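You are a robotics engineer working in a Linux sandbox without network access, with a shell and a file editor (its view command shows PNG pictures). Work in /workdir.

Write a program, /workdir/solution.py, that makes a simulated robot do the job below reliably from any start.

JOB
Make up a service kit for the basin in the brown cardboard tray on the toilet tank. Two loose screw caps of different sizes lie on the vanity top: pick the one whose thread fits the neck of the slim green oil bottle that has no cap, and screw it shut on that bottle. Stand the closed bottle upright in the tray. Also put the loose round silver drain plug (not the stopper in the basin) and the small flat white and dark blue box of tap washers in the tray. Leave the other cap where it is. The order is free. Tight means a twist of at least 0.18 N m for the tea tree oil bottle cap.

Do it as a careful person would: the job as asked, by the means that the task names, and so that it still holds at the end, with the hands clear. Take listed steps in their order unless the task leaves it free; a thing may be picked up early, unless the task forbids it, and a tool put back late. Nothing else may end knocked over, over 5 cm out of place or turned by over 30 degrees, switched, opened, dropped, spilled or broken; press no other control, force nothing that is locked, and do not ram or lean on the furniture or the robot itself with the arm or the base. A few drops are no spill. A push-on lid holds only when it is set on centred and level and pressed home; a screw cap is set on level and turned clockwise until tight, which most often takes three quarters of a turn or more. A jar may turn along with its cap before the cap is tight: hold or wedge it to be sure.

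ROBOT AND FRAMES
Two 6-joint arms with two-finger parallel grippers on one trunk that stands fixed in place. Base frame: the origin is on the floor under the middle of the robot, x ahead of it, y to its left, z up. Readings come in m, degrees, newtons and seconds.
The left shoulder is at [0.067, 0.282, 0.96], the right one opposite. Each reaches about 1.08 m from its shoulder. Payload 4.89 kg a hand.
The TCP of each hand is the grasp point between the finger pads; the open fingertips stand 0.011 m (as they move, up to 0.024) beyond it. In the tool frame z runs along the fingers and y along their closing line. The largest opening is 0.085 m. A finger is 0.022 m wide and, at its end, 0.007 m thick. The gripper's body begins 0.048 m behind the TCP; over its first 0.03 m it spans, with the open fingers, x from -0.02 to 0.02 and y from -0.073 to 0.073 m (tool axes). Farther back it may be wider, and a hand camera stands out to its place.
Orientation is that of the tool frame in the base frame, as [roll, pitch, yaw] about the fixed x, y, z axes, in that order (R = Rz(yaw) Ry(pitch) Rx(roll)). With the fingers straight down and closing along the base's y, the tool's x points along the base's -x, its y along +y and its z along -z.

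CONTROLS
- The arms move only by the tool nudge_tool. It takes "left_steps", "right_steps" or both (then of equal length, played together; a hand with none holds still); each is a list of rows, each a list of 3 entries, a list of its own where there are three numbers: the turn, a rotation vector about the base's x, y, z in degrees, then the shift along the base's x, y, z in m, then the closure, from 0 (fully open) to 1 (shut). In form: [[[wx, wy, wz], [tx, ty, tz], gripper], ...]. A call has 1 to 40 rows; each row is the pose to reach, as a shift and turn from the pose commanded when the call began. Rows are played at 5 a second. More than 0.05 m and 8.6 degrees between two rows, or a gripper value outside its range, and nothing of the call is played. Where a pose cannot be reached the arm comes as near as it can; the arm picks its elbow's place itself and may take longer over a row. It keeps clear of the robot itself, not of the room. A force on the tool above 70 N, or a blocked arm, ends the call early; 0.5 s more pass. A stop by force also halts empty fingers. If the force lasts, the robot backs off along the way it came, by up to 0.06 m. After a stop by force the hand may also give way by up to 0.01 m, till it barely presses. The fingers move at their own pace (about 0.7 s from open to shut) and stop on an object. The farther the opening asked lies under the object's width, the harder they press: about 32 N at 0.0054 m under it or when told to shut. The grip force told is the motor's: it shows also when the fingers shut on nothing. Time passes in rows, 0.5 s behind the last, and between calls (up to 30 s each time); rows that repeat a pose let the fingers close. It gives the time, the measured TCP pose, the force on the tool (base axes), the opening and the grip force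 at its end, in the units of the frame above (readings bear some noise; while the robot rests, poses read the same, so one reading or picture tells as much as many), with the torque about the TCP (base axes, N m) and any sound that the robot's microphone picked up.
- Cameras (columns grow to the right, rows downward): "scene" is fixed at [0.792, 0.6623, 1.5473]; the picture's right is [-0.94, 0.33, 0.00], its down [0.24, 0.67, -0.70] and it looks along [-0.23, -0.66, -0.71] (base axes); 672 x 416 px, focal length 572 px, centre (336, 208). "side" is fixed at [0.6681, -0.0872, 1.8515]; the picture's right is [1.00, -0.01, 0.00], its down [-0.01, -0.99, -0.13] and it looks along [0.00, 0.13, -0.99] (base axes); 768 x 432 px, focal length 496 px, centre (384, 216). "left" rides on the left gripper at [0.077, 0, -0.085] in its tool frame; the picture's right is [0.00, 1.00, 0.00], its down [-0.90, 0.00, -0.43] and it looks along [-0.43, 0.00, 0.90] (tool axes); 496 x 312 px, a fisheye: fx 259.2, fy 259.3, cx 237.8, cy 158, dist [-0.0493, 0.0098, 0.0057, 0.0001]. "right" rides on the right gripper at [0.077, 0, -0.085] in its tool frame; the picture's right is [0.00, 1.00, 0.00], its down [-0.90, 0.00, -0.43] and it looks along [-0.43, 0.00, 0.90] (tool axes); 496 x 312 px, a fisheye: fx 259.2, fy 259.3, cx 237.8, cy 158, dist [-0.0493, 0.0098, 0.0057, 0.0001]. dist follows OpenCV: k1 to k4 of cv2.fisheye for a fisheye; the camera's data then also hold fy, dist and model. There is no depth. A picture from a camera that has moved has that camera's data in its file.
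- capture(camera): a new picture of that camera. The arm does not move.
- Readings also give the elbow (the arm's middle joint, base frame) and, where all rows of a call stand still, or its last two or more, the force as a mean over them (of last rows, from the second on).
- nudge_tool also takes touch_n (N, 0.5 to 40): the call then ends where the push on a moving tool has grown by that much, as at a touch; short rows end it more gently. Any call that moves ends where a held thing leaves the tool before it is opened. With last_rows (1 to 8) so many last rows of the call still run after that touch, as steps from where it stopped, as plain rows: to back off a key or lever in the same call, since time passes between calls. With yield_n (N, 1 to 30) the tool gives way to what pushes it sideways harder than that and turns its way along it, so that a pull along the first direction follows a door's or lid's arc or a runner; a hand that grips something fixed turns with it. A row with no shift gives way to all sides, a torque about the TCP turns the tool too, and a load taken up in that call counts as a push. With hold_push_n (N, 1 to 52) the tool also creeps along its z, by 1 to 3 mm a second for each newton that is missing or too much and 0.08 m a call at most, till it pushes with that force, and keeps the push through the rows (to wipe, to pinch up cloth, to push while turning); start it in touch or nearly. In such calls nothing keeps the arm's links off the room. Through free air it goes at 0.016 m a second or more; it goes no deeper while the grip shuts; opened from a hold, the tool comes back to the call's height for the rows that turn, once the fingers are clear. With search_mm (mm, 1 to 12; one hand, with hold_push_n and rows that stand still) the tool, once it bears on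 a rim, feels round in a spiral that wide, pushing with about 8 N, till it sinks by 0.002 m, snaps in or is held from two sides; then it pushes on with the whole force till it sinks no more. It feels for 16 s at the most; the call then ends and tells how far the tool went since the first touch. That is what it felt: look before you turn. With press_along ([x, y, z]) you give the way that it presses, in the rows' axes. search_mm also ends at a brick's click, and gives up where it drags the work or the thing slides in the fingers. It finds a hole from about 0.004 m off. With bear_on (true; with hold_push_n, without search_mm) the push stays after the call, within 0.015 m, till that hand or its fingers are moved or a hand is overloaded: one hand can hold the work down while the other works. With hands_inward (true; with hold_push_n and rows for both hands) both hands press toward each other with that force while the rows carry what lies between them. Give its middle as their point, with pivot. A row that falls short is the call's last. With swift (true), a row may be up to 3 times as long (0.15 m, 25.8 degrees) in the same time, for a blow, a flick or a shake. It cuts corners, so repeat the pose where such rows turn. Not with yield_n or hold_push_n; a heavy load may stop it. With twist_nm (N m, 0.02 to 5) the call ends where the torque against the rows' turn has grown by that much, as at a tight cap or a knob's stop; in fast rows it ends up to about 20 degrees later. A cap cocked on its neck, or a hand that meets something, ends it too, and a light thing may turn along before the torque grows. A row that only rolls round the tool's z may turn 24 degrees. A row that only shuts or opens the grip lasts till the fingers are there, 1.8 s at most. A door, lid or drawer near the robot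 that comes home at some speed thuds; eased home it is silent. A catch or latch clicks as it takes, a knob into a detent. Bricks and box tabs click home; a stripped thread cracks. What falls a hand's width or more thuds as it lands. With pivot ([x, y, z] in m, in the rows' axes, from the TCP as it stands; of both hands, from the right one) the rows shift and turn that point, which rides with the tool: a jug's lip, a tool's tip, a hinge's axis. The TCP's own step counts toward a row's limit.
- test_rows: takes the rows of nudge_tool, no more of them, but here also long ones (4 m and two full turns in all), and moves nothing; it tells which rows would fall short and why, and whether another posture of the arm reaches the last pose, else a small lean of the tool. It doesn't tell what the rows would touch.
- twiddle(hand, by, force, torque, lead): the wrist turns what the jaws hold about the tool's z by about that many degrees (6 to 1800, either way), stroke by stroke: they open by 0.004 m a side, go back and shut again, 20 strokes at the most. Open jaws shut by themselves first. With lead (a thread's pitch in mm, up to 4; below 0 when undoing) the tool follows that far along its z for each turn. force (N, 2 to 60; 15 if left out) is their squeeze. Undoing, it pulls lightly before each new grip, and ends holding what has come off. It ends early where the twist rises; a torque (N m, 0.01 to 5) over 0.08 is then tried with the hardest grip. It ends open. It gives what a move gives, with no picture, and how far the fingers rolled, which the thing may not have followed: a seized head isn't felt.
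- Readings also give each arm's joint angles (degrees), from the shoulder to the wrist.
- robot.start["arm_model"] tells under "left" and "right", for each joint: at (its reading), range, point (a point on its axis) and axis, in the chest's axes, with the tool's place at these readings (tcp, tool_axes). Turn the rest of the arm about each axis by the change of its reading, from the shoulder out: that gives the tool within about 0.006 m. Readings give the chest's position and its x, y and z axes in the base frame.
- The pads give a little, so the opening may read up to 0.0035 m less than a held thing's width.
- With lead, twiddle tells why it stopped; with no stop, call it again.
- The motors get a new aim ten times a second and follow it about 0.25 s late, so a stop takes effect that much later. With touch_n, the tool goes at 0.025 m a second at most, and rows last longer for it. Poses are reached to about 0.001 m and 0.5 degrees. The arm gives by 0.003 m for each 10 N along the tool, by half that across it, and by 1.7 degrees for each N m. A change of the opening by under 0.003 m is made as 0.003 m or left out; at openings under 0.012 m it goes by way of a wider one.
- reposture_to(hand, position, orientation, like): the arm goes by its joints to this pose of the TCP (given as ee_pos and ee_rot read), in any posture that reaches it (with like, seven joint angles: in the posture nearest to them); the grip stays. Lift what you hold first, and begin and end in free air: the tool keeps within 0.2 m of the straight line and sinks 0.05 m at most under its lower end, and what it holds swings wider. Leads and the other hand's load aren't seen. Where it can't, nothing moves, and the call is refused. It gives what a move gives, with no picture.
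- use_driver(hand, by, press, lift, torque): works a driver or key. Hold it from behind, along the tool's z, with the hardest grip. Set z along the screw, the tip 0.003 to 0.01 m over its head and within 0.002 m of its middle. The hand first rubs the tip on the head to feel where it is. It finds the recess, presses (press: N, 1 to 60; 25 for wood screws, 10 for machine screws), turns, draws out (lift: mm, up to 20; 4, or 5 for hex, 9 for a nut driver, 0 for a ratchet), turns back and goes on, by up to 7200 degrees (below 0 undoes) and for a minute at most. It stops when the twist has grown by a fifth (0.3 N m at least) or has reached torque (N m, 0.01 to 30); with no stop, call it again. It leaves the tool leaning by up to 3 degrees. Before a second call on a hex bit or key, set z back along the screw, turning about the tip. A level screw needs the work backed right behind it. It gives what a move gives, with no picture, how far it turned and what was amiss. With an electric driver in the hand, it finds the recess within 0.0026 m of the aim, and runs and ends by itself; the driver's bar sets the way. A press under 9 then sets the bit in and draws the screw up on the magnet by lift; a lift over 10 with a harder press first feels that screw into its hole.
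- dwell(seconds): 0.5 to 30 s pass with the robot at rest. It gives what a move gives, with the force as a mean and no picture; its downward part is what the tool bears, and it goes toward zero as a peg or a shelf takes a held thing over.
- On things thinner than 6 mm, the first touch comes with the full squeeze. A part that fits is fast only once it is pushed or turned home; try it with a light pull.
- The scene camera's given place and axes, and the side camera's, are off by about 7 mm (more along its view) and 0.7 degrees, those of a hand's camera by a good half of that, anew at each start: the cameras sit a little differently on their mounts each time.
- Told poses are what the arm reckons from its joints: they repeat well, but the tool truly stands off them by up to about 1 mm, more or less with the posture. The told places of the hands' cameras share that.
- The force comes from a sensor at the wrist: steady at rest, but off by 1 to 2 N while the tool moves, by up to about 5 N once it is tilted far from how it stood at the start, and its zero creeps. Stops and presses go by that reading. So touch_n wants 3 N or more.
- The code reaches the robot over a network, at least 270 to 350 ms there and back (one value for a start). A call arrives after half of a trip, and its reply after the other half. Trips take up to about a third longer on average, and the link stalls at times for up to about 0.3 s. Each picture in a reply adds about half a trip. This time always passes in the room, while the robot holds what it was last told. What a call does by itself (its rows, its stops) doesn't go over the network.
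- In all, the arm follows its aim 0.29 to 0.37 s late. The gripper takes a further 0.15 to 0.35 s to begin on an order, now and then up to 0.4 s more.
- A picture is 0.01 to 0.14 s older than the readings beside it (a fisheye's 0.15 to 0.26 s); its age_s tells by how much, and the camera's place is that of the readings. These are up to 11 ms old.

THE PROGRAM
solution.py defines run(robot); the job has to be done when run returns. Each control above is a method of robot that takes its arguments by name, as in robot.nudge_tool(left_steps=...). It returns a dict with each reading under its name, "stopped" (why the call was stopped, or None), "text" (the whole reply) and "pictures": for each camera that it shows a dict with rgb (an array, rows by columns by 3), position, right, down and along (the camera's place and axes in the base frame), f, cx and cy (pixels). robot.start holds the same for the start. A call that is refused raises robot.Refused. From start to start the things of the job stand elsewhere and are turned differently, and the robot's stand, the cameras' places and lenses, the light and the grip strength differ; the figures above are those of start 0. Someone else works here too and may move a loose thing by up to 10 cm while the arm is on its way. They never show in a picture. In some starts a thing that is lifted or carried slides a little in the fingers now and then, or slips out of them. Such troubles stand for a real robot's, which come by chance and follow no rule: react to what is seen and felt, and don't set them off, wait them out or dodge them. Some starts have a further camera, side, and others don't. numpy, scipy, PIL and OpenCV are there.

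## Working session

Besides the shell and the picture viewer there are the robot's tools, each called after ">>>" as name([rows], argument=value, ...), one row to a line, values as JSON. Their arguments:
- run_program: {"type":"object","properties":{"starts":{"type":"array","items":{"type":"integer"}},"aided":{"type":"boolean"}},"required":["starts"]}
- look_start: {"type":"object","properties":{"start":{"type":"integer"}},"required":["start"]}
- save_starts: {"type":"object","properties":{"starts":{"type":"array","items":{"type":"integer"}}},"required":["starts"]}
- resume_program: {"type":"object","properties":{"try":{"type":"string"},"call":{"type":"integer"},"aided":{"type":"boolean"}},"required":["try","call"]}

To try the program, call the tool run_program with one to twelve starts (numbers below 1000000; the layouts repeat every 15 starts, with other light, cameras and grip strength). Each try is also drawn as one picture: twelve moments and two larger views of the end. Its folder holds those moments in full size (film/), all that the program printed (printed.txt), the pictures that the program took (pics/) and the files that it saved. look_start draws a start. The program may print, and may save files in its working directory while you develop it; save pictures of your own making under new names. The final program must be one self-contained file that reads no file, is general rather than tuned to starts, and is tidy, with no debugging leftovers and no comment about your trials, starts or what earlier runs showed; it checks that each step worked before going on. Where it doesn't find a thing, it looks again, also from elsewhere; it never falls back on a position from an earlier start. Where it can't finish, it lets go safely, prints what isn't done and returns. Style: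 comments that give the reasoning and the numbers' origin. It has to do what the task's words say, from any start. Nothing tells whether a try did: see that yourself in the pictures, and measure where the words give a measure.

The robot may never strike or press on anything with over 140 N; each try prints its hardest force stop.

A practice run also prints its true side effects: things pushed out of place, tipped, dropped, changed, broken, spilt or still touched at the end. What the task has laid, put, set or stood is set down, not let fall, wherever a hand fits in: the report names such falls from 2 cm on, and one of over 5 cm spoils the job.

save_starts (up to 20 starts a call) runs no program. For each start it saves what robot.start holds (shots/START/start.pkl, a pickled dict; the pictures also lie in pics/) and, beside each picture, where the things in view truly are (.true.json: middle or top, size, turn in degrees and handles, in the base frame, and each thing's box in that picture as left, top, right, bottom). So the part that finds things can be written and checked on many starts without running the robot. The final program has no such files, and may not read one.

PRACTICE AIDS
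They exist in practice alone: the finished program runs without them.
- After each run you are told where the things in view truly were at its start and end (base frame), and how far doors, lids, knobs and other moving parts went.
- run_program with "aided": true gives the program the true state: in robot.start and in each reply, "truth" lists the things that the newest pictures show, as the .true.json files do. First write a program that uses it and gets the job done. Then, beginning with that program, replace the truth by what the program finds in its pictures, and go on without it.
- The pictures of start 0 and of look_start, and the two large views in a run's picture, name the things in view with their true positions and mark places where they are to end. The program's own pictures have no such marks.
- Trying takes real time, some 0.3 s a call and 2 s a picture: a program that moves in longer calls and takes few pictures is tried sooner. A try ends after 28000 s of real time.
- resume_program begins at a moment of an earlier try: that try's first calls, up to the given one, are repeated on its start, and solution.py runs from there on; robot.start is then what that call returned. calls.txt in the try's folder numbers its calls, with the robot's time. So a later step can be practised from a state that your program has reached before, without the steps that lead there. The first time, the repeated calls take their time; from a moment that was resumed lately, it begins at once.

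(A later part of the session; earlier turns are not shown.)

```bash
cd /workdir && cat src/a_head.py && cat src/b_see.py
```

```text
"""Make up the service kit: drain plug, washer box and the capped oil bottle go into the tray.

The right hand puts the plug and the box in the tray. The left hand stands the bottle on the
vanity and holds it while the right hand screws the small cap on and then carries it over.
Everything is found with the two hand cameras, by fitting the things' outlines to edges in the
pictures. Every pick and every set-down is checked, and begun again from a fresh look if it failed.

Lengths are in m, angles in degrees, places in the base frame unless said otherwise.
"""

import itertools
from dataclasses import dataclass, field, replace

import cv2
import numpy as np
from scipy import ndimage
from scipy.spatial import KDTree
from scipy.spatial.transform import Rotation

# Heights of the furniture and sizes of the things, as measured on them.
TOP = 0.780                 # vanity top
TRAY_FLOOR = 0.723
TRAY_RIM = 0.755
TRAY_HALF = np.array([0.080, 0.150])
BASKET_FOOT = 0.434         # from the vanity's front edge
BOX_HALF = np.array([0.0325, 0.045])
BOX_HEIGHT = 0.025
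PLUG_RADIUS = 0.034
PLUG_HEIGHT = 0.027
BOTTLE_RADIUS = 0.0137
BOTTLE_LENGTH = 0.145
CLOSED_LENGTH = 0.150       # with the cap tight
CAP_RADIUS = 0.0098
CAP_HEIGHT = 0.020
CAP_SEAT = 0.012            # how far the cap slips over the neck before the thread takes
FULL_OPENING = 0.085

SIZES = {                   # half length, half width and height, standing upright
    'bottle': (BOTTLE_RADIUS, BOTTLE_RADIUS, BOTTLE_LENGTH),
    'closed bottle': (BOTTLE_RADIUS, BOTTLE_RADIUS, CLOSED_LENGTH),
    'box': (*BOX_HALF, BOX_HEIGHT),
    'plug': (PLUG_RADIUS, PLUG_RADIUS, PLUG_HEIGHT),
    'wide cap': (0.0175, 0.0175, CAP_HEIGHT),
    'cap': (CAP_RADIUS, CAP_RADIUS, CAP_HEIGHT),
}

X, Y, Z = np.eye(3)
DOWN = np.diag([-1.0, 1.0, -1.0])           # fingers down, closing along y, camera towards -x


class Setback(Exception):
    """A step did not work; it may be begun again from a fresh look."""


class Stuck(Exception):
    """There is no safe way to go on with this part of the job."""


def turn(axis, degrees):
    return Rotation.from_rotvec(np.radians(degrees) * axis).as_matrix()


def unit(v):
    return v / np.linalg.norm(v, axis=-1, keepdims=True)


def wrap(degrees):
    return (degrees + 180) % 360 - 180


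def bearing(v):
    return np.degrees(np.arctan2(v[1], v[0]))


def rotation_between(start, end):
    return Rotation.from_matrix(end @ start.T).as_rotvec(degrees=True)


def along_edges(corners, spacing):
    """Points along a polyline, at most `spacing` apart."""
    return np.concatenate([np.linspace(a, b, 2 + int(np.linalg.norm(b - a) / spacing))
                           for a, b in zip(corners[:-1], corners[1:])])


@dataclass(frozen=True)
class Thing:
    """What was seen: the kind, the point of the support under its middle, and its turn about z."""
    kind: str
    at: np.ndarray
    yaw: float = 0.0

    @property
    def name(self):
        return self.kind.removeprefix('lying ').removeprefix('upturned ')

    @property
    def upright(self):
        return self.kind == self.name

    def frame(self):
        """The middle of its foot, and its axes with z from foot to top, whichever way up it is."""
        radius, _, height = SIZES[self.name]
        if self.kind.startswith('lying'):
            return self.world((-height / 2, 0, radius)), turn(Z, self.yaw) @ turn(Y, 90)
        if self.kind.startswith('upturned'):
            return self.world((0, 0, height)), turn(Z, self.yaw) @ turn(Y, 180)
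        return self.at, turn(Z, self.yaw)

    def world(self, points):
        return np.asarray(points) @ turn(Z, self.yaw).T + self.at

    def local(self, points):
        return (np.asarray(points) - self.at) @ turn(Z, self.yaw)

    def moved(self, dx, dy, dyaw=0.0):
        return replace(self, at=self.at + [dx, dy, 0], yaw=wrap(self.yaw + dyaw))


# ------------------------------------------------------------------------------------------------
# The hand's shape, in the tool frame
# ------------------------------------------------------------------------------------------------

def fingertip(opening):
    """How far the tips stand beyond the TCP: they swing out from 0.011 to 0.024 as they shut."""
    return np.interp(opening, [0.028, 0.040, 0.065, FULL_OPENING], [0.024, 0.023, 0.018, 0.011])


def prism(x0, x1, section):
    """Points on the sides of a (y, z) section drawn out from x0 to x1."""
    rim = along_edges(np.array(section + section[:1], float), 0.008)
    return np.array([(x, *p) for x in np.linspace(x0, x1, 3) for p in rim])


def finger_parts(opening):
    """Pad, pad carrier, inner and outer link of each finger; the knuckles span 0.073 a side when open."""
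    pad, tip, knuckle = opening / 2, fingertip(opening), 0.048 + 0.29 * opening
    one = [prism(-0.011, 0.011, [(pad, tip), (pad + 0.0075, tip), (pad + 0.0075, tip - 0.041), (pad, tip - 0.041)]),
           prism(-0.011, 0.011, [(pad + 0.004, tip - 0.011), (pad + 0.013, tip - 0.011), (pad + 0.018, tip - 0.045),
                                 (pad + 0.004, tip - 0.045)]),
           prism(-0.019, 0.019, [(pad + 0.001, tip - 0.042), (pad + 0.015, tip - 0.040), (0.020, -0.093), (0.006, -0.093)]),
           prism(-0.010, 0.010, [(pad + 0.010, tip - 0.045), (knuckle, -0.045), (knuckle, -0.093), (0.030, -0.093)])]
    return one + [part * [1, -1, 1] for part in one]


def slab(x0, x1, half_y, z0, z1):
    return prism(x0, x1, [(-half_y, z0), (half_y, z0), (half_y, z1), (-half_y, z1)])


HAND_BODY = np.concatenate([
    slab(-0.038, 0.038, 0.038, -0.075, -0.160),     # palm
    slab(-0.065, -0.038, 0.020, -0.070, -0.120),    # cable block opposite the camera
    slab(0.057, 0.100, 0.020, -0.075, -0.125),      # camera
    slab(-0.050, 0.050, 0.050, -0.160, -0.260),     # wrist
])


def hand_points(opening):
    return np.concatenate(finger_parts(opening) + [HAND_BODY])


# ------------------------------------------------------------------------------------------------
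# Seeing
# ------------------------------------------------------------------------------------------------

class View:
    """One picture of a fisheye hand camera, with its geometry and its colour channels."""

    def __init__(self, picture, tcp, tool, opening, mount):
        self.tcp, self.tool, self.opening = tcp, tool, opening
        self.eye = np.array(picture['position']) + tool @ mount
        self.axes = np.array([picture['right'], picture['down'], picture['along']])
        self.focal = np.array([picture['f'], picture['fy']])
        self.centre = np.array([picture['cx'], picture['cy']]) - 0.5      # arrays index a pixel's middle
        self.lens = [*picture['dist'][::-1], 1.0]

        # The palest quarter of any view here is white enamel: scale it to 200 to undo cast and exposure.
        rgb = picture['rgb'].astype(np.float32)
        pale = rgb.min(2)
        red, green, blue = np.moveaxis(rgb * 200 / rgb[pale >= np.percentile(pale, 75)].mean(0), 2, 0)
        self.channels = {'dark': -red, 'white': blue, 'green': green - np.maximum(red, blue),
                         'brown': red - blue, 'navy': blue - red}
        # The bottle's glossy label loses its colour at the edges, but stays darker than the top.
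        self.channels['deep green'] = self.channels['green'] - 0.2 * red

        self.hidden = np.zeros(pale.shape, bool)
        self.hide_fingers(tcp, tool, opening)

    def hide_fingers(self, tcp, tool, opening):
        fingers = np.zeros(self.hidden.shape, np.uint8)
        for part in finger_parts(opening):
            seen = self.pixels(tcp + part @ tool.T)
            cv2.fillConvexPoly(fingers, cv2.convexHull(seen.round().astype(np.int32)), 1)
        self.hidden |= ndimage.binary_dilation(fingers, np.ones((3, 3)))

    def channel(self, name):
        """The channel, with NaN where fingers are in the way."""
        return np.where(self.hidden, np.nan, self.channels[name])

    def pixels(self, points):
        q = (points - self.eye) @ self.axes.T
        off_axis = np.maximum(np.hypot(q[..., 0], q[..., 1]), 1e-9)
        angle = np.arctan2(off_axis, q[..., 2])
        radius = angle * np.polyval(self.lens, angle ** 2)
        return self.centre + self.focal * q[..., :2] * (radius / off_axis)[..., None]

    def values(self, name, points):
        return sample(self.channel(name), self.pixels(points))

    def silhouette(self, body):
        """The outline of a convex body as index pairs, clockwise in the picture."""
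        q = (body - self.eye) @ self.axes.T
        flat = 1000 * q[:, :2] / np.maximum(q[:, 2:], 0.01)
        hull = cv2.convexHull(flat.astype(np.float32), returnPoints=False)[:, 0]
        return np.stack([hull, np.roll(hull, -1)], 1)


def sample(image, pixels):
    return ndimage.map_coordinates(image, [pixels[..., 1], pixels[..., 0]], order=1, cval=np.nan)


def lathe(*profile):
    """Vertices of a body of revolution about z, from (height, radius) pairs."""
    angles = np.linspace(0, 2 * np.pi, 32, endpoint=False)
    return np.array([(r * np.cos(a), r * np.sin(a), z) for z, r in profile for a in angles])


def ring(z, radius):
    points = lathe((z, radius))
    return np.concatenate([points, points[:1]])


def rectangle(x0, x1, y0, y1, z):
    return np.array([(x0, y0, z), (x1, y0, z), (x1, y1, z), (x0, y1, z), (x0, y0, z)], float)


def laid(body, length, radius):
    """The body on its side, with its upper end towards +x."""
    return (body - length / 2 * Z) @ turn(Y, 90).T + radius * Z


@dataclass
class Pattern:
    """How a kind of thing shows: edges across which `channel` rises towards the inside."""
    channel: str
    levels: tuple                               # heights at which the outline is looked for from above
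    bodies: list = field(default_factory=list)  # convex parts, which show by their silhouettes
    lines: list = field(default_factory=list)   # polylines, inside on the left seen from above
    yaws: tuple = (0,)                          # the turns to search
    signed: bool = True                         # chrome and white on white may show either way
    contrast: float = 8.0                       # least step of an edge, with white at 200
    quality: float = 0.6                        # least share of the visible outline that has to be found
    visible: float = 0.5                        # least share of the outline that has to be in view

    def __post_init__(self):
        self.vertices = np.concatenate(self.bodies + self.lines)

    def edges(self, vertices, outline):
        """Index pairs into the vertices, inside on the right as seen."""
        pairs, first = [], 0
        for body in self.bodies:
            pairs.append(first + outline(vertices[first:first + len(body)]))
            first += len(body)
        for line in self.lines:
            pairs.append(first + np.arange(len(line) - 1)[:, None] + [1, 0])
            first += len(line)
        return np.concatenate(pairs)

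    def from_above(self):
        """Points of the outline every 4 mm, and the direction in which the inside lies at each."""
        def outline(body):
            hull = cv2.convexHull((1000 * body[:, :2]).astype(np.float32), clockwise=True, returnPoints=False)[:, 0]
            return np.stack([hull, np.roll(hull, -1)], 1)
        start, end = self.vertices[self.edges(self.vertices, outline).T]
        which, share = spread_along(np.linalg.norm(end - start, axis=1), 0.004)
        way = (end - start)[which]
        return start[which] + share * way, np.arctan2(way[:, 1], way[:, 0]) - np.pi / 2


def spread_along(lengths, spacing):
    """Even stations over a chain of edges: on which edge each lies, and how far along it."""
    ends = np.cumsum(lengths)
    stations = np.arange(spacing / 2, ends[-1], spacing)
    which = np.searchsorted(ends, stations)
    return which, (1 - (ends[which] - stations) / lengths[which])[:, None]


BODY = lathe((0, 0.012), (0.005, BOTTLE_RADIUS), (0.105, BOTTLE_RADIUS), (0.116, 0.0126), (0.128, 0.0096))
NECK = lathe((0.129, 0.0068), (BOTTLE_LENGTH, 0.0068))
CAP = lathe((0, CAP_RADIUS), (0.0185, CAP_RADIUS), (CAP_HEIGHT, 0.0086))
CAP_ON = CAP + (CLOSED_LENGTH - CAP_HEIGHT) * Z
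ALL_ROUND = tuple(range(-180, 180, 5))
PATTERNS = {
    # The vanity's frame has its origin at the front right corner; the basket's foot ends the white top.
    'vanity': Pattern('white', (0,), yaws=tuple(range(-10, 11)), contrast=20,
                      lines=[np.array([(0, 0.30, 0), (0, 0, 0), (0.42, 0, 0)]),
                             np.array([(BASKET_FOOT, 0.01, 0), (BASKET_FOOT, 0.15, 0)])]),
    'basket': Pattern('white', (0,), lines=[np.array([(0, -0.06, 0), (0, 0.07, 0)])], contrast=15, quality=0.4),
    'tray': Pattern('brown', (TRAY_RIM - TRAY_FLOOR,), yaws=tuple(range(-45, 46, 3)), quality=0.5, visible=0.3,
                    bodies=[np.concatenate([rectangle(-TRAY_HALF[0], TRAY_HALF[0], -TRAY_HALF[1], TRAY_HALF[1], z)[:4]
                                            for z in (-0.003, TRAY_RIM - TRAY_FLOOR)])]),
    # The plug's rim, and the crease where its dome begins.
    'plug': Pattern('dark', (0.006,), lines=[ring(0.005, PLUG_RADIUS), ring(0.0085, 0.027)], signed=False,
                    contrast=6, quality=0.5),
    # The dark blue stripe along one side of the lid, and the thin line along the other.
    'box': Pattern('dark', (BOX_HEIGHT,), yaws=ALL_ROUND, contrast=12, quality=0.5,
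                   lines=[rectangle(-BOX_HALF[0], -0.020, -BOX_HALF[1], BOX_HALF[1], BOX_HEIGHT),
                          np.array([(0.031, BOX_HALF[1], BOX_HEIGHT), (0.031, -BOX_HALF[1], BOX_HEIGHT)])]),
    # The mouthwash cap is 0.035 wide: far too wide for the 0.0136 neck, which the green one just covers.
    'wide cap': Pattern('white', (CAP_HEIGHT,), lines=[ring(CAP_HEIGHT, 0.016)], contrast=4),
    'cap': Pattern('dark', (CAP_RADIUS,), bodies=[CAP], contrast=15),
    'lying cap': Pattern('dark', (CAP_RADIUS,), bodies=[laid(CAP, CAP_HEIGHT, CAP_RADIUS)], contrast=15,
                         yaws=tuple(range(-90, 90, 15))),
    'lying bottle': Pattern('deep green', (BOTTLE_RADIUS,), yaws=ALL_ROUND, contrast=5, quality=0.45,
                            bodies=[laid(part, BOTTLE_LENGTH, BOTTLE_RADIUS) for part in (BODY, NECK)]),
    'lying closed bottle': Pattern('deep green', (BOTTLE_RADIUS,), yaws=ALL_ROUND, contrast=5, quality=0.45,
                                   bodies=[laid(part, BOTTLE_LENGTH, BOTTLE_RADIUS) for part in (BODY, CAP_ON)]),
    'bottle': Pattern('deep green', (0.01, 0.06, 0.11), bodies=[BODY, NECK], contrast=5, quality=0.45),
    'closed bottle': Pattern('deep green', (0.01, 0.06, 0.11), bodies=[BODY, CAP_ON], contrast=5, quality=0.45),
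}


def fit_edges(view, image, pattern, place, spread, reaches=(6, 4, 2, 2)):
    """Pull a pattern onto the edges in the image.

    `place` turns a vector of corrections into the pattern's vertices; `spread` is how large each
    correction is likely to be. Each round looks `reach` pixels to both sides of the outline.
    Returns the corrections, the share of the visible outline that lies on an edge, and the share
    of the outline that is visible.
    """
    spread = np.array(spread, float)
    x = np.zeros(len(spread))
    for reach in reaches:
        vertices = place(x)
        pairs = pattern.edges(vertices, view.silhouette)
        start, end = view.pixels(vertices)[pairs.T]
        lengths = np.linalg.norm(end - start, axis=1) + 1e-9
        which, share = spread_along(lengths, min(max(1.5, lengths.sum() / 300), lengths.sum()))

        def stations(x, share=share):
            a, b = place(x)[pairs[which].T]
            return view.pixels(a + share * (b - a))

        here = stations(x)
        along = unit(stations(x, share + 0.01) - here + 1e-12)
        inward = along[:, ::-1] * [-1, 1]
        offsets = np.arange(-reach, reach + 0.1, 0.25)
        across = here[:, None] + offsets[:, None] * inward[:, None]
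        rise = sum(side * sample(image, across + (0.75 * side * inward + k * along)[:, None])
                   for side in (1, -1) for k in (-1, 0, 1)) / 3
        visible = np.isfinite(rise[:, np.abs(offsets) <= 1]).all(1)
        rise = np.nan_to_num(rise if pattern.signed else np.abs(rise))
        strongest = np.argmax(rise * (1 - 0.3 * (offsets / reach) ** 2), 1)
        peak = rise[np.arange(len(here)), strongest]
        crest = np.maximum(rise - 0.6 * peak[:, None], 0) * (np.abs(offsets - offsets[strongest, None]) < 1.1)
        miss = (crest * offsets).sum(1) / (crest.sum(1) + 1e-9)
        edge = here + miss[:, None] * inward
        slant = np.nan_to_num(sample(image, edge + 0.75 * along) - sample(image, edge - 0.75 * along))
        found = visible & (peak > np.maximum(pattern.contrast, 1.5 * np.abs(slant)))

        slopes = np.stack([((stations(x + 0.01 * d) - here) * inward).sum(1) / 0.01 for d in np.diag(spread)], 1)
        step = np.zeros(len(x))
        for power in (1, 1, 2, 2, 2):           # stray edges are weighted down harder each time
            weighted = slopes.T * found / (1 + ((miss - slopes @ step) / (0.3 * reach)) ** 2) ** power
            step = np.linalg.solve(weighted @ slopes + np.eye(len(x)), weighted @ miss - x / spread)
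        x = x + step * spread
    on_edge = found & (np.abs(miss - slopes @ step) < 1.2)
    return x, on_edge.sum() / max(visible.sum(), 1), visible.mean()


def refine(view, thing, reaches=(6, 4, 2, 2)):
    """The thing where its outline fits best on its support, with the fit's two shares."""
    pattern = PATTERNS[thing.kind]
    x, quality, visible = fit_edges(view, view.channel(pattern.channel), pattern,
                                    lambda x: thing.moved(*x).world(pattern.vertices), [0.005, 0.005, 4], reaches)
    return thing.moved(*x), quality, visible


def candidates(view, kind, around, radius):
    """The places near `around` where the edges of a top-down map run most like the pattern's, best first."""
    pattern, cell = PATTERNS[kind], 0.002
    points, inside = pattern.from_above()
    margin = 2 + int(np.linalg.norm(points[:, :2], axis=1).max() / cell)
    half = int(radius / cell)
    steps = cell * np.arange(-half - margin, half + margin + 1)
    grid = np.stack(np.meshgrid(steps, steps, pattern.levels, indexing='ij'), -1) + around
    dx, dy = (ndimage.gaussian_filter(np.nan_to_num(d), (1, 1, 0))
              for d in np.gradient(view.values(pattern.channel, grid), axis=(0, 1)))
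    # An edge counts by its direction, and by its strength only up to a limit, so that print cannot outvote
    # an outline. Doubling the angles makes dark-to-light and light-to-dark the same.
    fold = 1 if pattern.signed else 2
    strength = np.hypot(dx, dy)
    edges = strength / (strength + pattern.contrast) * np.exp(1j * fold * np.arctan2(dy, dx))
    edges = edges.mean(2).astype(np.complex64)
    size = 2 * half + 1
    best, best_yaw = np.full((size, size), -1.0), np.zeros((size, size))
    for yaw in pattern.yaws:
        cells = margin + np.round(points @ turn(Z, yaw).T / cell).astype(int)
        phases = np.exp(-1j * fold * (inside + np.radians(yaw))).astype(np.complex64)
        score = sum(edges[i:i + size, j:j + size] * phase for (i, j, _), phase in zip(cells, phases)).real / len(cells)
        best_yaw[score > best] = yaw
        best = np.maximum(best, score)
    peaks = np.argwhere((best == ndimage.maximum_filter(best, 7)) & (best > 0.08))
    return [(Thing(kind, around + [(i - half) * cell, (j - half) * cell, 0], best_yaw[i, j]), best[i, j])
            for i, j in sorted(peaks, key=lambda p: -best[tuple(p)])]


def patch(view, thing, name, x0, x1, y0, y1, z):
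    """The visible values of a channel on a rectangle that lies on the thing."""
    grid = np.stack(np.meshgrid(np.linspace(x0, x1, 9), np.linspace(y0, y1, 25), [z]), -1).reshape(-1, 3)
    values = view.values(name, thing.world(grid))
    return values[np.isfinite(values)] if np.isfinite(values).any() else np.zeros(1)


def looks_right(view, thing):
    """What lies inside the outline tells the thing from look-alikes."""
    if thing.kind == 'box':
        # Across the lid: the blue stripe, a blank strip, then black lettering on the same white.
        stripe, blank, letters = (-patch(view, thing, 'dark', x0, x1, -0.033, 0.033, BOX_HEIGHT)
                                  for x0, x1 in [(-0.030, -0.022), (-0.014, -0.008), (0.004, 0.014)])
        white = np.percentile(blank, 20)
        return (np.median(patch(view, thing, 'navy', -0.030, -0.022, -0.04, 0.04, BOX_HEIGHT)) > 10
                and np.median(stripe) < 0.6 * white and np.percentile(letters, 15) < 0.85 * white
                and np.percentile(letters, 90) > 0.65 * white)
    if thing.kind == 'plug':
        # Chrome has no colour of its own, and the knob mirrors both light and dark.
        colour = [np.median(np.abs(patch(view, thing, name, -0.02, 0.02, -0.02, 0.02, 0.01)))
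                  for name in ('brown', 'green')]
        return max(colour) < 30 and np.ptp(patch(view, thing, 'dark', -0.008, 0.008, -0.008, 0.008, 0.02)) > 40
    if thing.kind == 'wide cap':
        top = patch(view, thing, 'white', -0.009, 0.009, -0.009, 0.009, CAP_HEIGHT)
        return top.min() > 150 and top.std() < 8
    if thing.kind in ('cap', 'lying cap'):
        # Dark green, but for a highlight.
        green, dark = (patch(view, thing, name, -0.005, 0.005, -0.005, 0.005, 0.012) for name in ('green', 'dark'))
        return green.mean() > 2 and np.percentile(dark, 85) > -70
    if thing.name.endswith('bottle'):
        # Green all along its axis, but for the white lettering.
        foot, axes = thing.frame()
        green = view.values('green', foot + np.linspace(0.005, 0.135, 27)[:, None] * axes[:, 2])
        return np.sum(green > 3) > 4 * np.sum(green <= 3)
    return True


def spot(view, kinds, around, radius, allowed=lambda thing: True, expected=None):
    """The best sighting of any of the kinds within `radius` of the point on a support, or None."""
    guesses = [(expected, 0.3)] if expected else []
    for kind in kinds:
        guesses += [c for c in candidates(view, kind, around, radius) if allowed(c[0])][:6]
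    best, best_score = None, 0.0
    for guess, likeness in guesses:
        pattern = PATTERNS[guess.kind]
        # Unsigned edges can catch on their neighbours, so those fits also start from a little aside.
        nudges = [(0, 0)] if pattern.signed else [(0, 0), (0.005, 0), (-0.005, 0), (0, 0.005), (0, -0.005)]
        thing, quality, visible = max((refine(view, guess.moved(*d)) for d in nudges), key=lambda fit: fit[1])
        score = quality * (1 + visible) + likeness
        if quality > pattern.quality and visible > pattern.visible and score > best_score and looks_right(view, thing):
            best, best_score = thing, score
    return best


def mount_error(view):
    """Where the camera really sits, from how it sees its own finger pads at an opening of 0.04.

    The told place is off by several mm, and the cap fits its neck within 1 mm. The pads' outline
    (measured on the gripper) is fixed to the TCP, so this makes the camera true right at the grip.
    """
    pad, near, tip = view.opening / 2 - 0.00015, 0.0098, 0.0197
    left = np.array([(near, pad + 0.0072, tip - 0.007), (near, pad + 0.0072, tip), (near, pad, tip), (-near, pad, tip),
                     (-near, pad, tip - 0.0365), (-near, pad + 0.003, tip - 0.0365)])
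    pads = Pattern('dark', (0,), lines=[left, (left * [1, -1, 1])[::-1]], contrast=15)
    fits = []
    for guess in itertools.product((0, -0.005, 0.005), repeat=3):
        x, quality, _ = fit_edges(view, view.channels['dark'], pads,
                                  lambda x: view.tcp + (pads.vertices - guess - x) @ view.tool.T,
                                  [0.004] * 3, (12, 8, 5, 3, 2, 2))
        fits.append((quality, guess + x))
        if quality > 0.95:
            break
    quality, error = max(fits, key=lambda fit: fit[0])
    return error if quality > 0.85 else None
```

```bash
cd /workdir && cat src/c_move.py
```

```text
# ------------------------------------------------------------------------------------------------
# Grasps
# ------------------------------------------------------------------------------------------------

def hand_turn(yaw, pitch=0, roll=0):
    """Fingers down, then leant about their closing line by `pitch`, across it by `roll`, and turned by `yaw`."""
    return turn(Z, yaw) @ turn(X, roll) @ turn(Y, pitch) @ DOWN


def lean_and_yaw(tool):
    """The tool's orientation as a turn about the vertical followed by the least lean (a rotation vector)."""
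    lean = Rotation.align_vectors(tool[:, 2], -Z)[0]
    return lean.as_rotvec(degrees=True), bearing(lean.inv().apply(-tool[:, 0]))


def outline(name):
    """Points on the sides of a thing, in its upright frame."""
    half_x, half_y, height = SIZES[name]
    if name == 'box':
        return np.concatenate([along_edges(rectangle(-half_x, half_x, -half_y, half_y, z), 0.008) for z in (0, height)])
    return lathe(*[(z, half_x) for z in np.linspace(0, height, 2 + int(height / 0.015))])[::2]


@dataclass(frozen=True)
class Grasp:
    """How a thing sits in the hand: its upright frame in the tool's frame."""
    kind: str
    foot: np.ndarray
    axes: np.ndarray

    @classmethod
    def of(cls, thing, tcp, tool):
        foot, axes = thing.frame()
        return cls(thing.kind, (foot - tcp) @ tool, tool.T @ axes)

    @property
    def name(self):
        return Thing(self.kind, Z).name

    def on(self, thing):
        """The hand's pose with the thing at that place."""
        foot, axes = thing.frame()
        tool = axes @ self.axes.T
        return foot - tool @ self.foot, tool

    def thing_at(self, kind, at, hand_yaw):
        """The thing at a place, turned so that the hand that holds it has the given yaw."""
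        return Thing(kind, at, wrap(hand_yaw - lean_and_yaw(self.on(Thing(kind, at))[1])[1]))

    def slid(self, across, deeper, tilt=0.0):
        """The grasp after the thing has moved between the pads, which leave it three ways to go."""
        pad, swing = 0.012 * Z, turn(Y, tilt)
        return replace(self, foot=pad + swing @ (self.foot - pad) + [across, 0, deeper], axes=swing @ self.axes)

    def to_tool(self, points):
        return self.foot + points @ self.axes.T


# For each thing: the opening that passes round it, the width read on it, and the opening that grips it.
# The carton gets the full squeeze from 0.005 under its width, and no more than that.
JAWS = {'plug': (0.040, 0.0205, 0.0), 'box': (0.077, 0.0655, 0.060), 'cap': (0.040, 0.020, 0.0),
        'bottle': (0.046, 0.0275, 0.0), 'closed bottle': (0.044, 0.020, 0.0)}
HOLD_HEIGHT = 0.072         # mid-body: clear of the right hand above, and the left one clears the top below
HOLD_PITCH = 80             # nearly level, with the wrist raised over the basin's rim
HOLD_YAWS = (65, 55, 75, 45, 85)    # the left hand comes from over the basin, where the right one never is


def from_above(thing, tool, point, lowest):
    """A grasp whose axis passes through a point of the thing, with the pads reaching down to `lowest`."""
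    opening, width, _ = JAWS[thing.name]
    pads = np.concatenate([part for gap in (opening, width) for part in finger_parts(gap)[::4]])
    spare = point[2] + (pads @ tool[2]).min() - lowest
    return Grasp.of(thing, thing.world(point) - tool[:, 2] * spare / tool[2, 2], tool)


def grasps(thing, facing, pitches):
    """The ways to take a thing from above, best first. `facing` is the yaw with the wrist at mid-range."""
    yaws = [facing + aside for aside in sorted(range(-150, 151, 15), key=abs)]
    if thing.kind == 'box':
        # Only its 0.065 side fits the jaws. Leaning across it keeps the knuckles off the basket; beyond
        # 12 degrees the higher pad would miss the box.
        return [from_above(thing, hand_turn(thing.yaw + yaw, pitch, roll), (0, y, BOX_HEIGHT / 2), 0.002)
                for roll in (0, 6, -6, 11, -11) for y in (0, -0.012, 0.012) for pitch in pitches for yaw in (-90, 90)]
    if thing.kind.startswith('lying'):
        # A positive pitch leans the hand towards the thing's top, so that it is above it once that is stood up.
        stations = [0.0] if thing.name == 'cap' else [0.0, -0.012, 0.012, -0.024, 0.024]
        return [from_above(thing, hand_turn(thing.yaw + yaw, sign * pitch), (x, 0, SIZES[thing.name][0]), 0.002)
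                for yaw, sign in [(180, -1), (0, 1)] for pitch in pitches for x in stations]
    # Round things are taken by their top: the plug by its knob, above the dome, and a cap by its upper 0.016.
    height = SIZES[thing.name][2]
    reach = 0.014 if thing.name == 'plug' else 0.016
    return [from_above(thing, hand_turn(yaw, pitch), (0, 0, height - reach / 2), height - reach)
            for pitch in pitches for yaw in yaws]


def side_grasps(bottle):
    """The left hand's holds on the standing bottle, which lies 0.011 beyond the TCP, mid-pad."""
    tools = [hand_turn(yaw, HOLD_PITCH) for yaw in HOLD_YAWS]
    return [Grasp.of(bottle, bottle.at + HOLD_HEIGHT * Z - 0.011 * tool[:, 2], tool) for tool in tools]


def grasp_seen(view, grasp, guesses, spread):
    """The grasp that best explains the picture, from guesses (across, deeper, tilt), and the fit's quality."""
    pattern = PATTERNS[grasp.name]
    image, fits = view.channel(pattern.channel), []
    for guess in guesses:
        x, quality, visible = fit_edges(
            view, image, pattern, lambda x: view.tcp + grasp.slid(*(guess + x)).to_tool(pattern.vertices) @ view.tool.T,
            spread, (8, 5, 3, 2, 2))
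        fits.append((quality * min(1.0, visible / 0.3), guess + x))
    quality, x = max(fits, key=lambda fit: fit[0])
    return grasp.slid(*x), quality


# ------------------------------------------------------------------------------------------------
# Moving
# ------------------------------------------------------------------------------------------------

class Hand:
    """One arm: its readings, its moves and its camera."""

    def __init__(self, robot, readings, side):
        self.robot, self.readings, self.side = robot, readings, side
        self.base = np.array([0.060, 0.420 if side == 'left' else -0.420, 0.960])       # on the first joint's axis
        self.opening = FULL_OPENING     # as last told to the fingers
        self.mount = None               # the camera's offset from its told place
        self.grasp = None

    def reading(self, name):
        return np.array(self.readings[f'{self.side}_{name}'])

    @property
    def tcp(self):
        return self.reading('ee_pos')

    @property
    def tool(self):
        return Rotation.from_euler('xyz', self.reading('ee_rot'), degrees=True).as_matrix()

    @property
    def width(self):
        return float(self.reading('gripper_width'))

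    # The arm's lengths below are those of robot.start['arm_model'].

    def facing(self, place):
        """The way the arm points with its wrist there, 0.133 beside its plane: the yaw at which the roll is zero."""
        way = place - self.base
        return bearing(way) + np.sign(self.base[1]) * np.degrees(np.arcsin(0.133 / np.hypot(*way[:2])))

    def wrist_angles(self, tcp, tool):
        """The lean and the yaw, the latter counted within the wrist's range of 175 to either side."""
        lean, yaw = lean_and_yaw(tool)
        middle = self.facing(tcp - 0.242 * tool[:, 2])
        return lean, middle + wrap(yaw - middle)

    def may_reach(self, tcp, tool):
        """A quick sieve before asking the robot: upper arm and forearm together are 0.817 long."""
        wrist = tcp - 0.242 * tool[:, 2]
        middle = self.facing(wrist)
        plane = turn(Z, middle)
        out, _, up = (wrist - 0.1 * unit(np.cross(tool[:, 2], plane[:, 1]) + 1e-9) - self.base) @ plane
        return np.hypot(out, up) < 0.810 and abs(wrap(lean_and_yaw(tool)[1] - middle)) < 168

    def glide(self, places, tool, step=0.025):
        """Poses from here through the places, turning evenly on the way, as the wrist's range allows."""
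        places = np.array([self.tcp, *places])
        way = np.cumsum(np.r_[0, np.linalg.norm(np.diff(places, axis=0), axis=1) + 1e-6])
        (lean, yaw), (end_lean, end_yaw) = self.wrist_angles(self.tcp, self.tool), self.wrist_angles(places[-1], tool)
        count = 1 + int(max(way[-1] / step, (np.linalg.norm(end_lean - lean) + abs(end_yaw - yaw)) / 7))
        return [(np.array([np.interp(share * way[-1], way, axis) for axis in places.T]),
                 turn(lean + share * (end_lean - lean), 1) @ hand_turn(yaw + share * (end_yaw - yaw)))
                for share in np.arange(1, count + 1) / count]

    def rows(self, steps):
        closure = 1 - self.opening / FULL_OPENING
        return {f'{self.side}_steps': [[np.asarray(spin, float).tolist(), np.asarray(shift, float).tolist(), closure]
                                       for spin, shift in steps]}

    def steps_to(self, poses):
        return [(rotation_between(self.tool, tool), tcp - self.tcp) for tcp, tool in poses]

    def can_follow(self, poses):
        few = poses[::-max(3, 1 + len(poses) // 30)][::-1]
        return 'every row is in reach' in self.robot.test_rows(**self.rows(self.steps_to(few)))['text']

    def play(self, steps, **options):
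        """Run rows of (turn, shift); true if something stopped them. Fingers that have shut further hold nothing."""
        self.readings.update(self.robot.nudge_tool(**self.rows(steps), **options))
        if self.grasp and self.width < self.opening + 0.002:
            name, self.grasp = self.grasp.name, None
            raise Setback(f'the {name} slipped out')
        return bool(self.readings['stopped'])

    def follow(self, poses):
        """Go through free air, 24 rows at a time so that no call turns by more than half a turn."""
        for first in range(0, len(poses), 24):
            if self.play(self.steps_to(poses[first:first + 24])):
                raise Setback(f"the {self.side} hand was stopped: {self.readings['stopped']}")
        if np.linalg.norm(self.tcp - poses[-1][0]) > 0.005:
            raise Setback(f'the {self.side} hand fell short')

    def move(self, tcp, tool=None, step=0.015):
        self.follow(self.glide([tcp], self.tool if tool is None else tool, step))

    def feel(self, tcp, force):
        """Go slowly towards a place; true if the push grew by `force` on the way."""
        return self.play(self.steps_to(self.glide([tcp], self.tool, 0.005)), touch_n=force)

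    def roll(self, degrees, per_row, **options):
        """Turn about the vertical through the TCP, anticlockwise seen from above; true if stopped."""
        angles = np.linspace(0, degrees, 1 + int(np.ceil(abs(degrees) / per_row)))[1:]
        return self.play([(angle * Z, 0 * Z) for angle in angles], **options)

    def set_jaws(self, opening):
        if opening != self.opening:
            self.opening = opening
            self.play([(0 * Z, 0 * Z)])

    def look(self):
        picture = self.robot.capture(camera=self.side)['pictures'][self.side]
        return View(picture, self.tcp, self.tool, self.width, 0 * Z if self.mount is None else self.mount)


@dataclass(frozen=True)
class Block:
    """Something to keep clear of: a rounded rectangle in a frame, from the floor up to `top`."""
    frame: Thing
    x: tuple
    y: tuple
    top: float
    corner: float = 0.0
    hollow: bool = False

    @classmethod
    def round(cls, thing, radius, top):
        return cls(thing, (-radius, radius), (-radius, radius), top, radius)

    @classmethod
    def of(cls, thing):
        half_x, half_y, height = SIZES[thing.name]
        if thing.kind.startswith('lying'):
            half_x, height = height / 2, 2 * half_y
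        elif thing.kind != 'box':
            return cls.round(thing, half_x, thing.at[2] + height)
        return cls(thing, (-half_x, half_x), (-half_y, half_y), thing.at[2] + height)

    def distance(self, points):
        """How far the points are from the block; below zero inside it."""
        low, high = np.transpose([self.x, self.y])
        out = np.abs(self.frame.local(points)[..., :2] - (low + high) / 2) - (high - low) / 2 + self.corner
        beside = np.linalg.norm(np.maximum(out, 0), axis=-1) + np.minimum(out.max(-1), 0) - self.corner
        if self.hollow:
            beside = np.abs(beside) - 0.003
        above = points[..., 2] - self.top
        return np.hypot(np.maximum(beside, 0), np.maximum(above, 0)) + np.minimum(np.maximum(beside, above), 0)


def clearances(points, poses, obstacles):
    """For each pose of the tool, the least distance of its points from the obstacles."""
    places = np.array([tcp + points @ tool.T for tcp, tool in poses])
    return np.min([obstacle.distance(places).min(1) for obstacle in obstacles], 0)


class OtherHand:
    """The other hand as an obstacle; 0.01 is taken off for the gaps between its points."""

    def __init__(self, hand):
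        self.tree = KDTree(hand.tcp + hand_points(hand.width) @ hand.tool.T)

    def distance(self, points):
        return np.minimum(self.tree.query(points, distance_upper_bound=0.04)[0], 0.04) - 0.01
```

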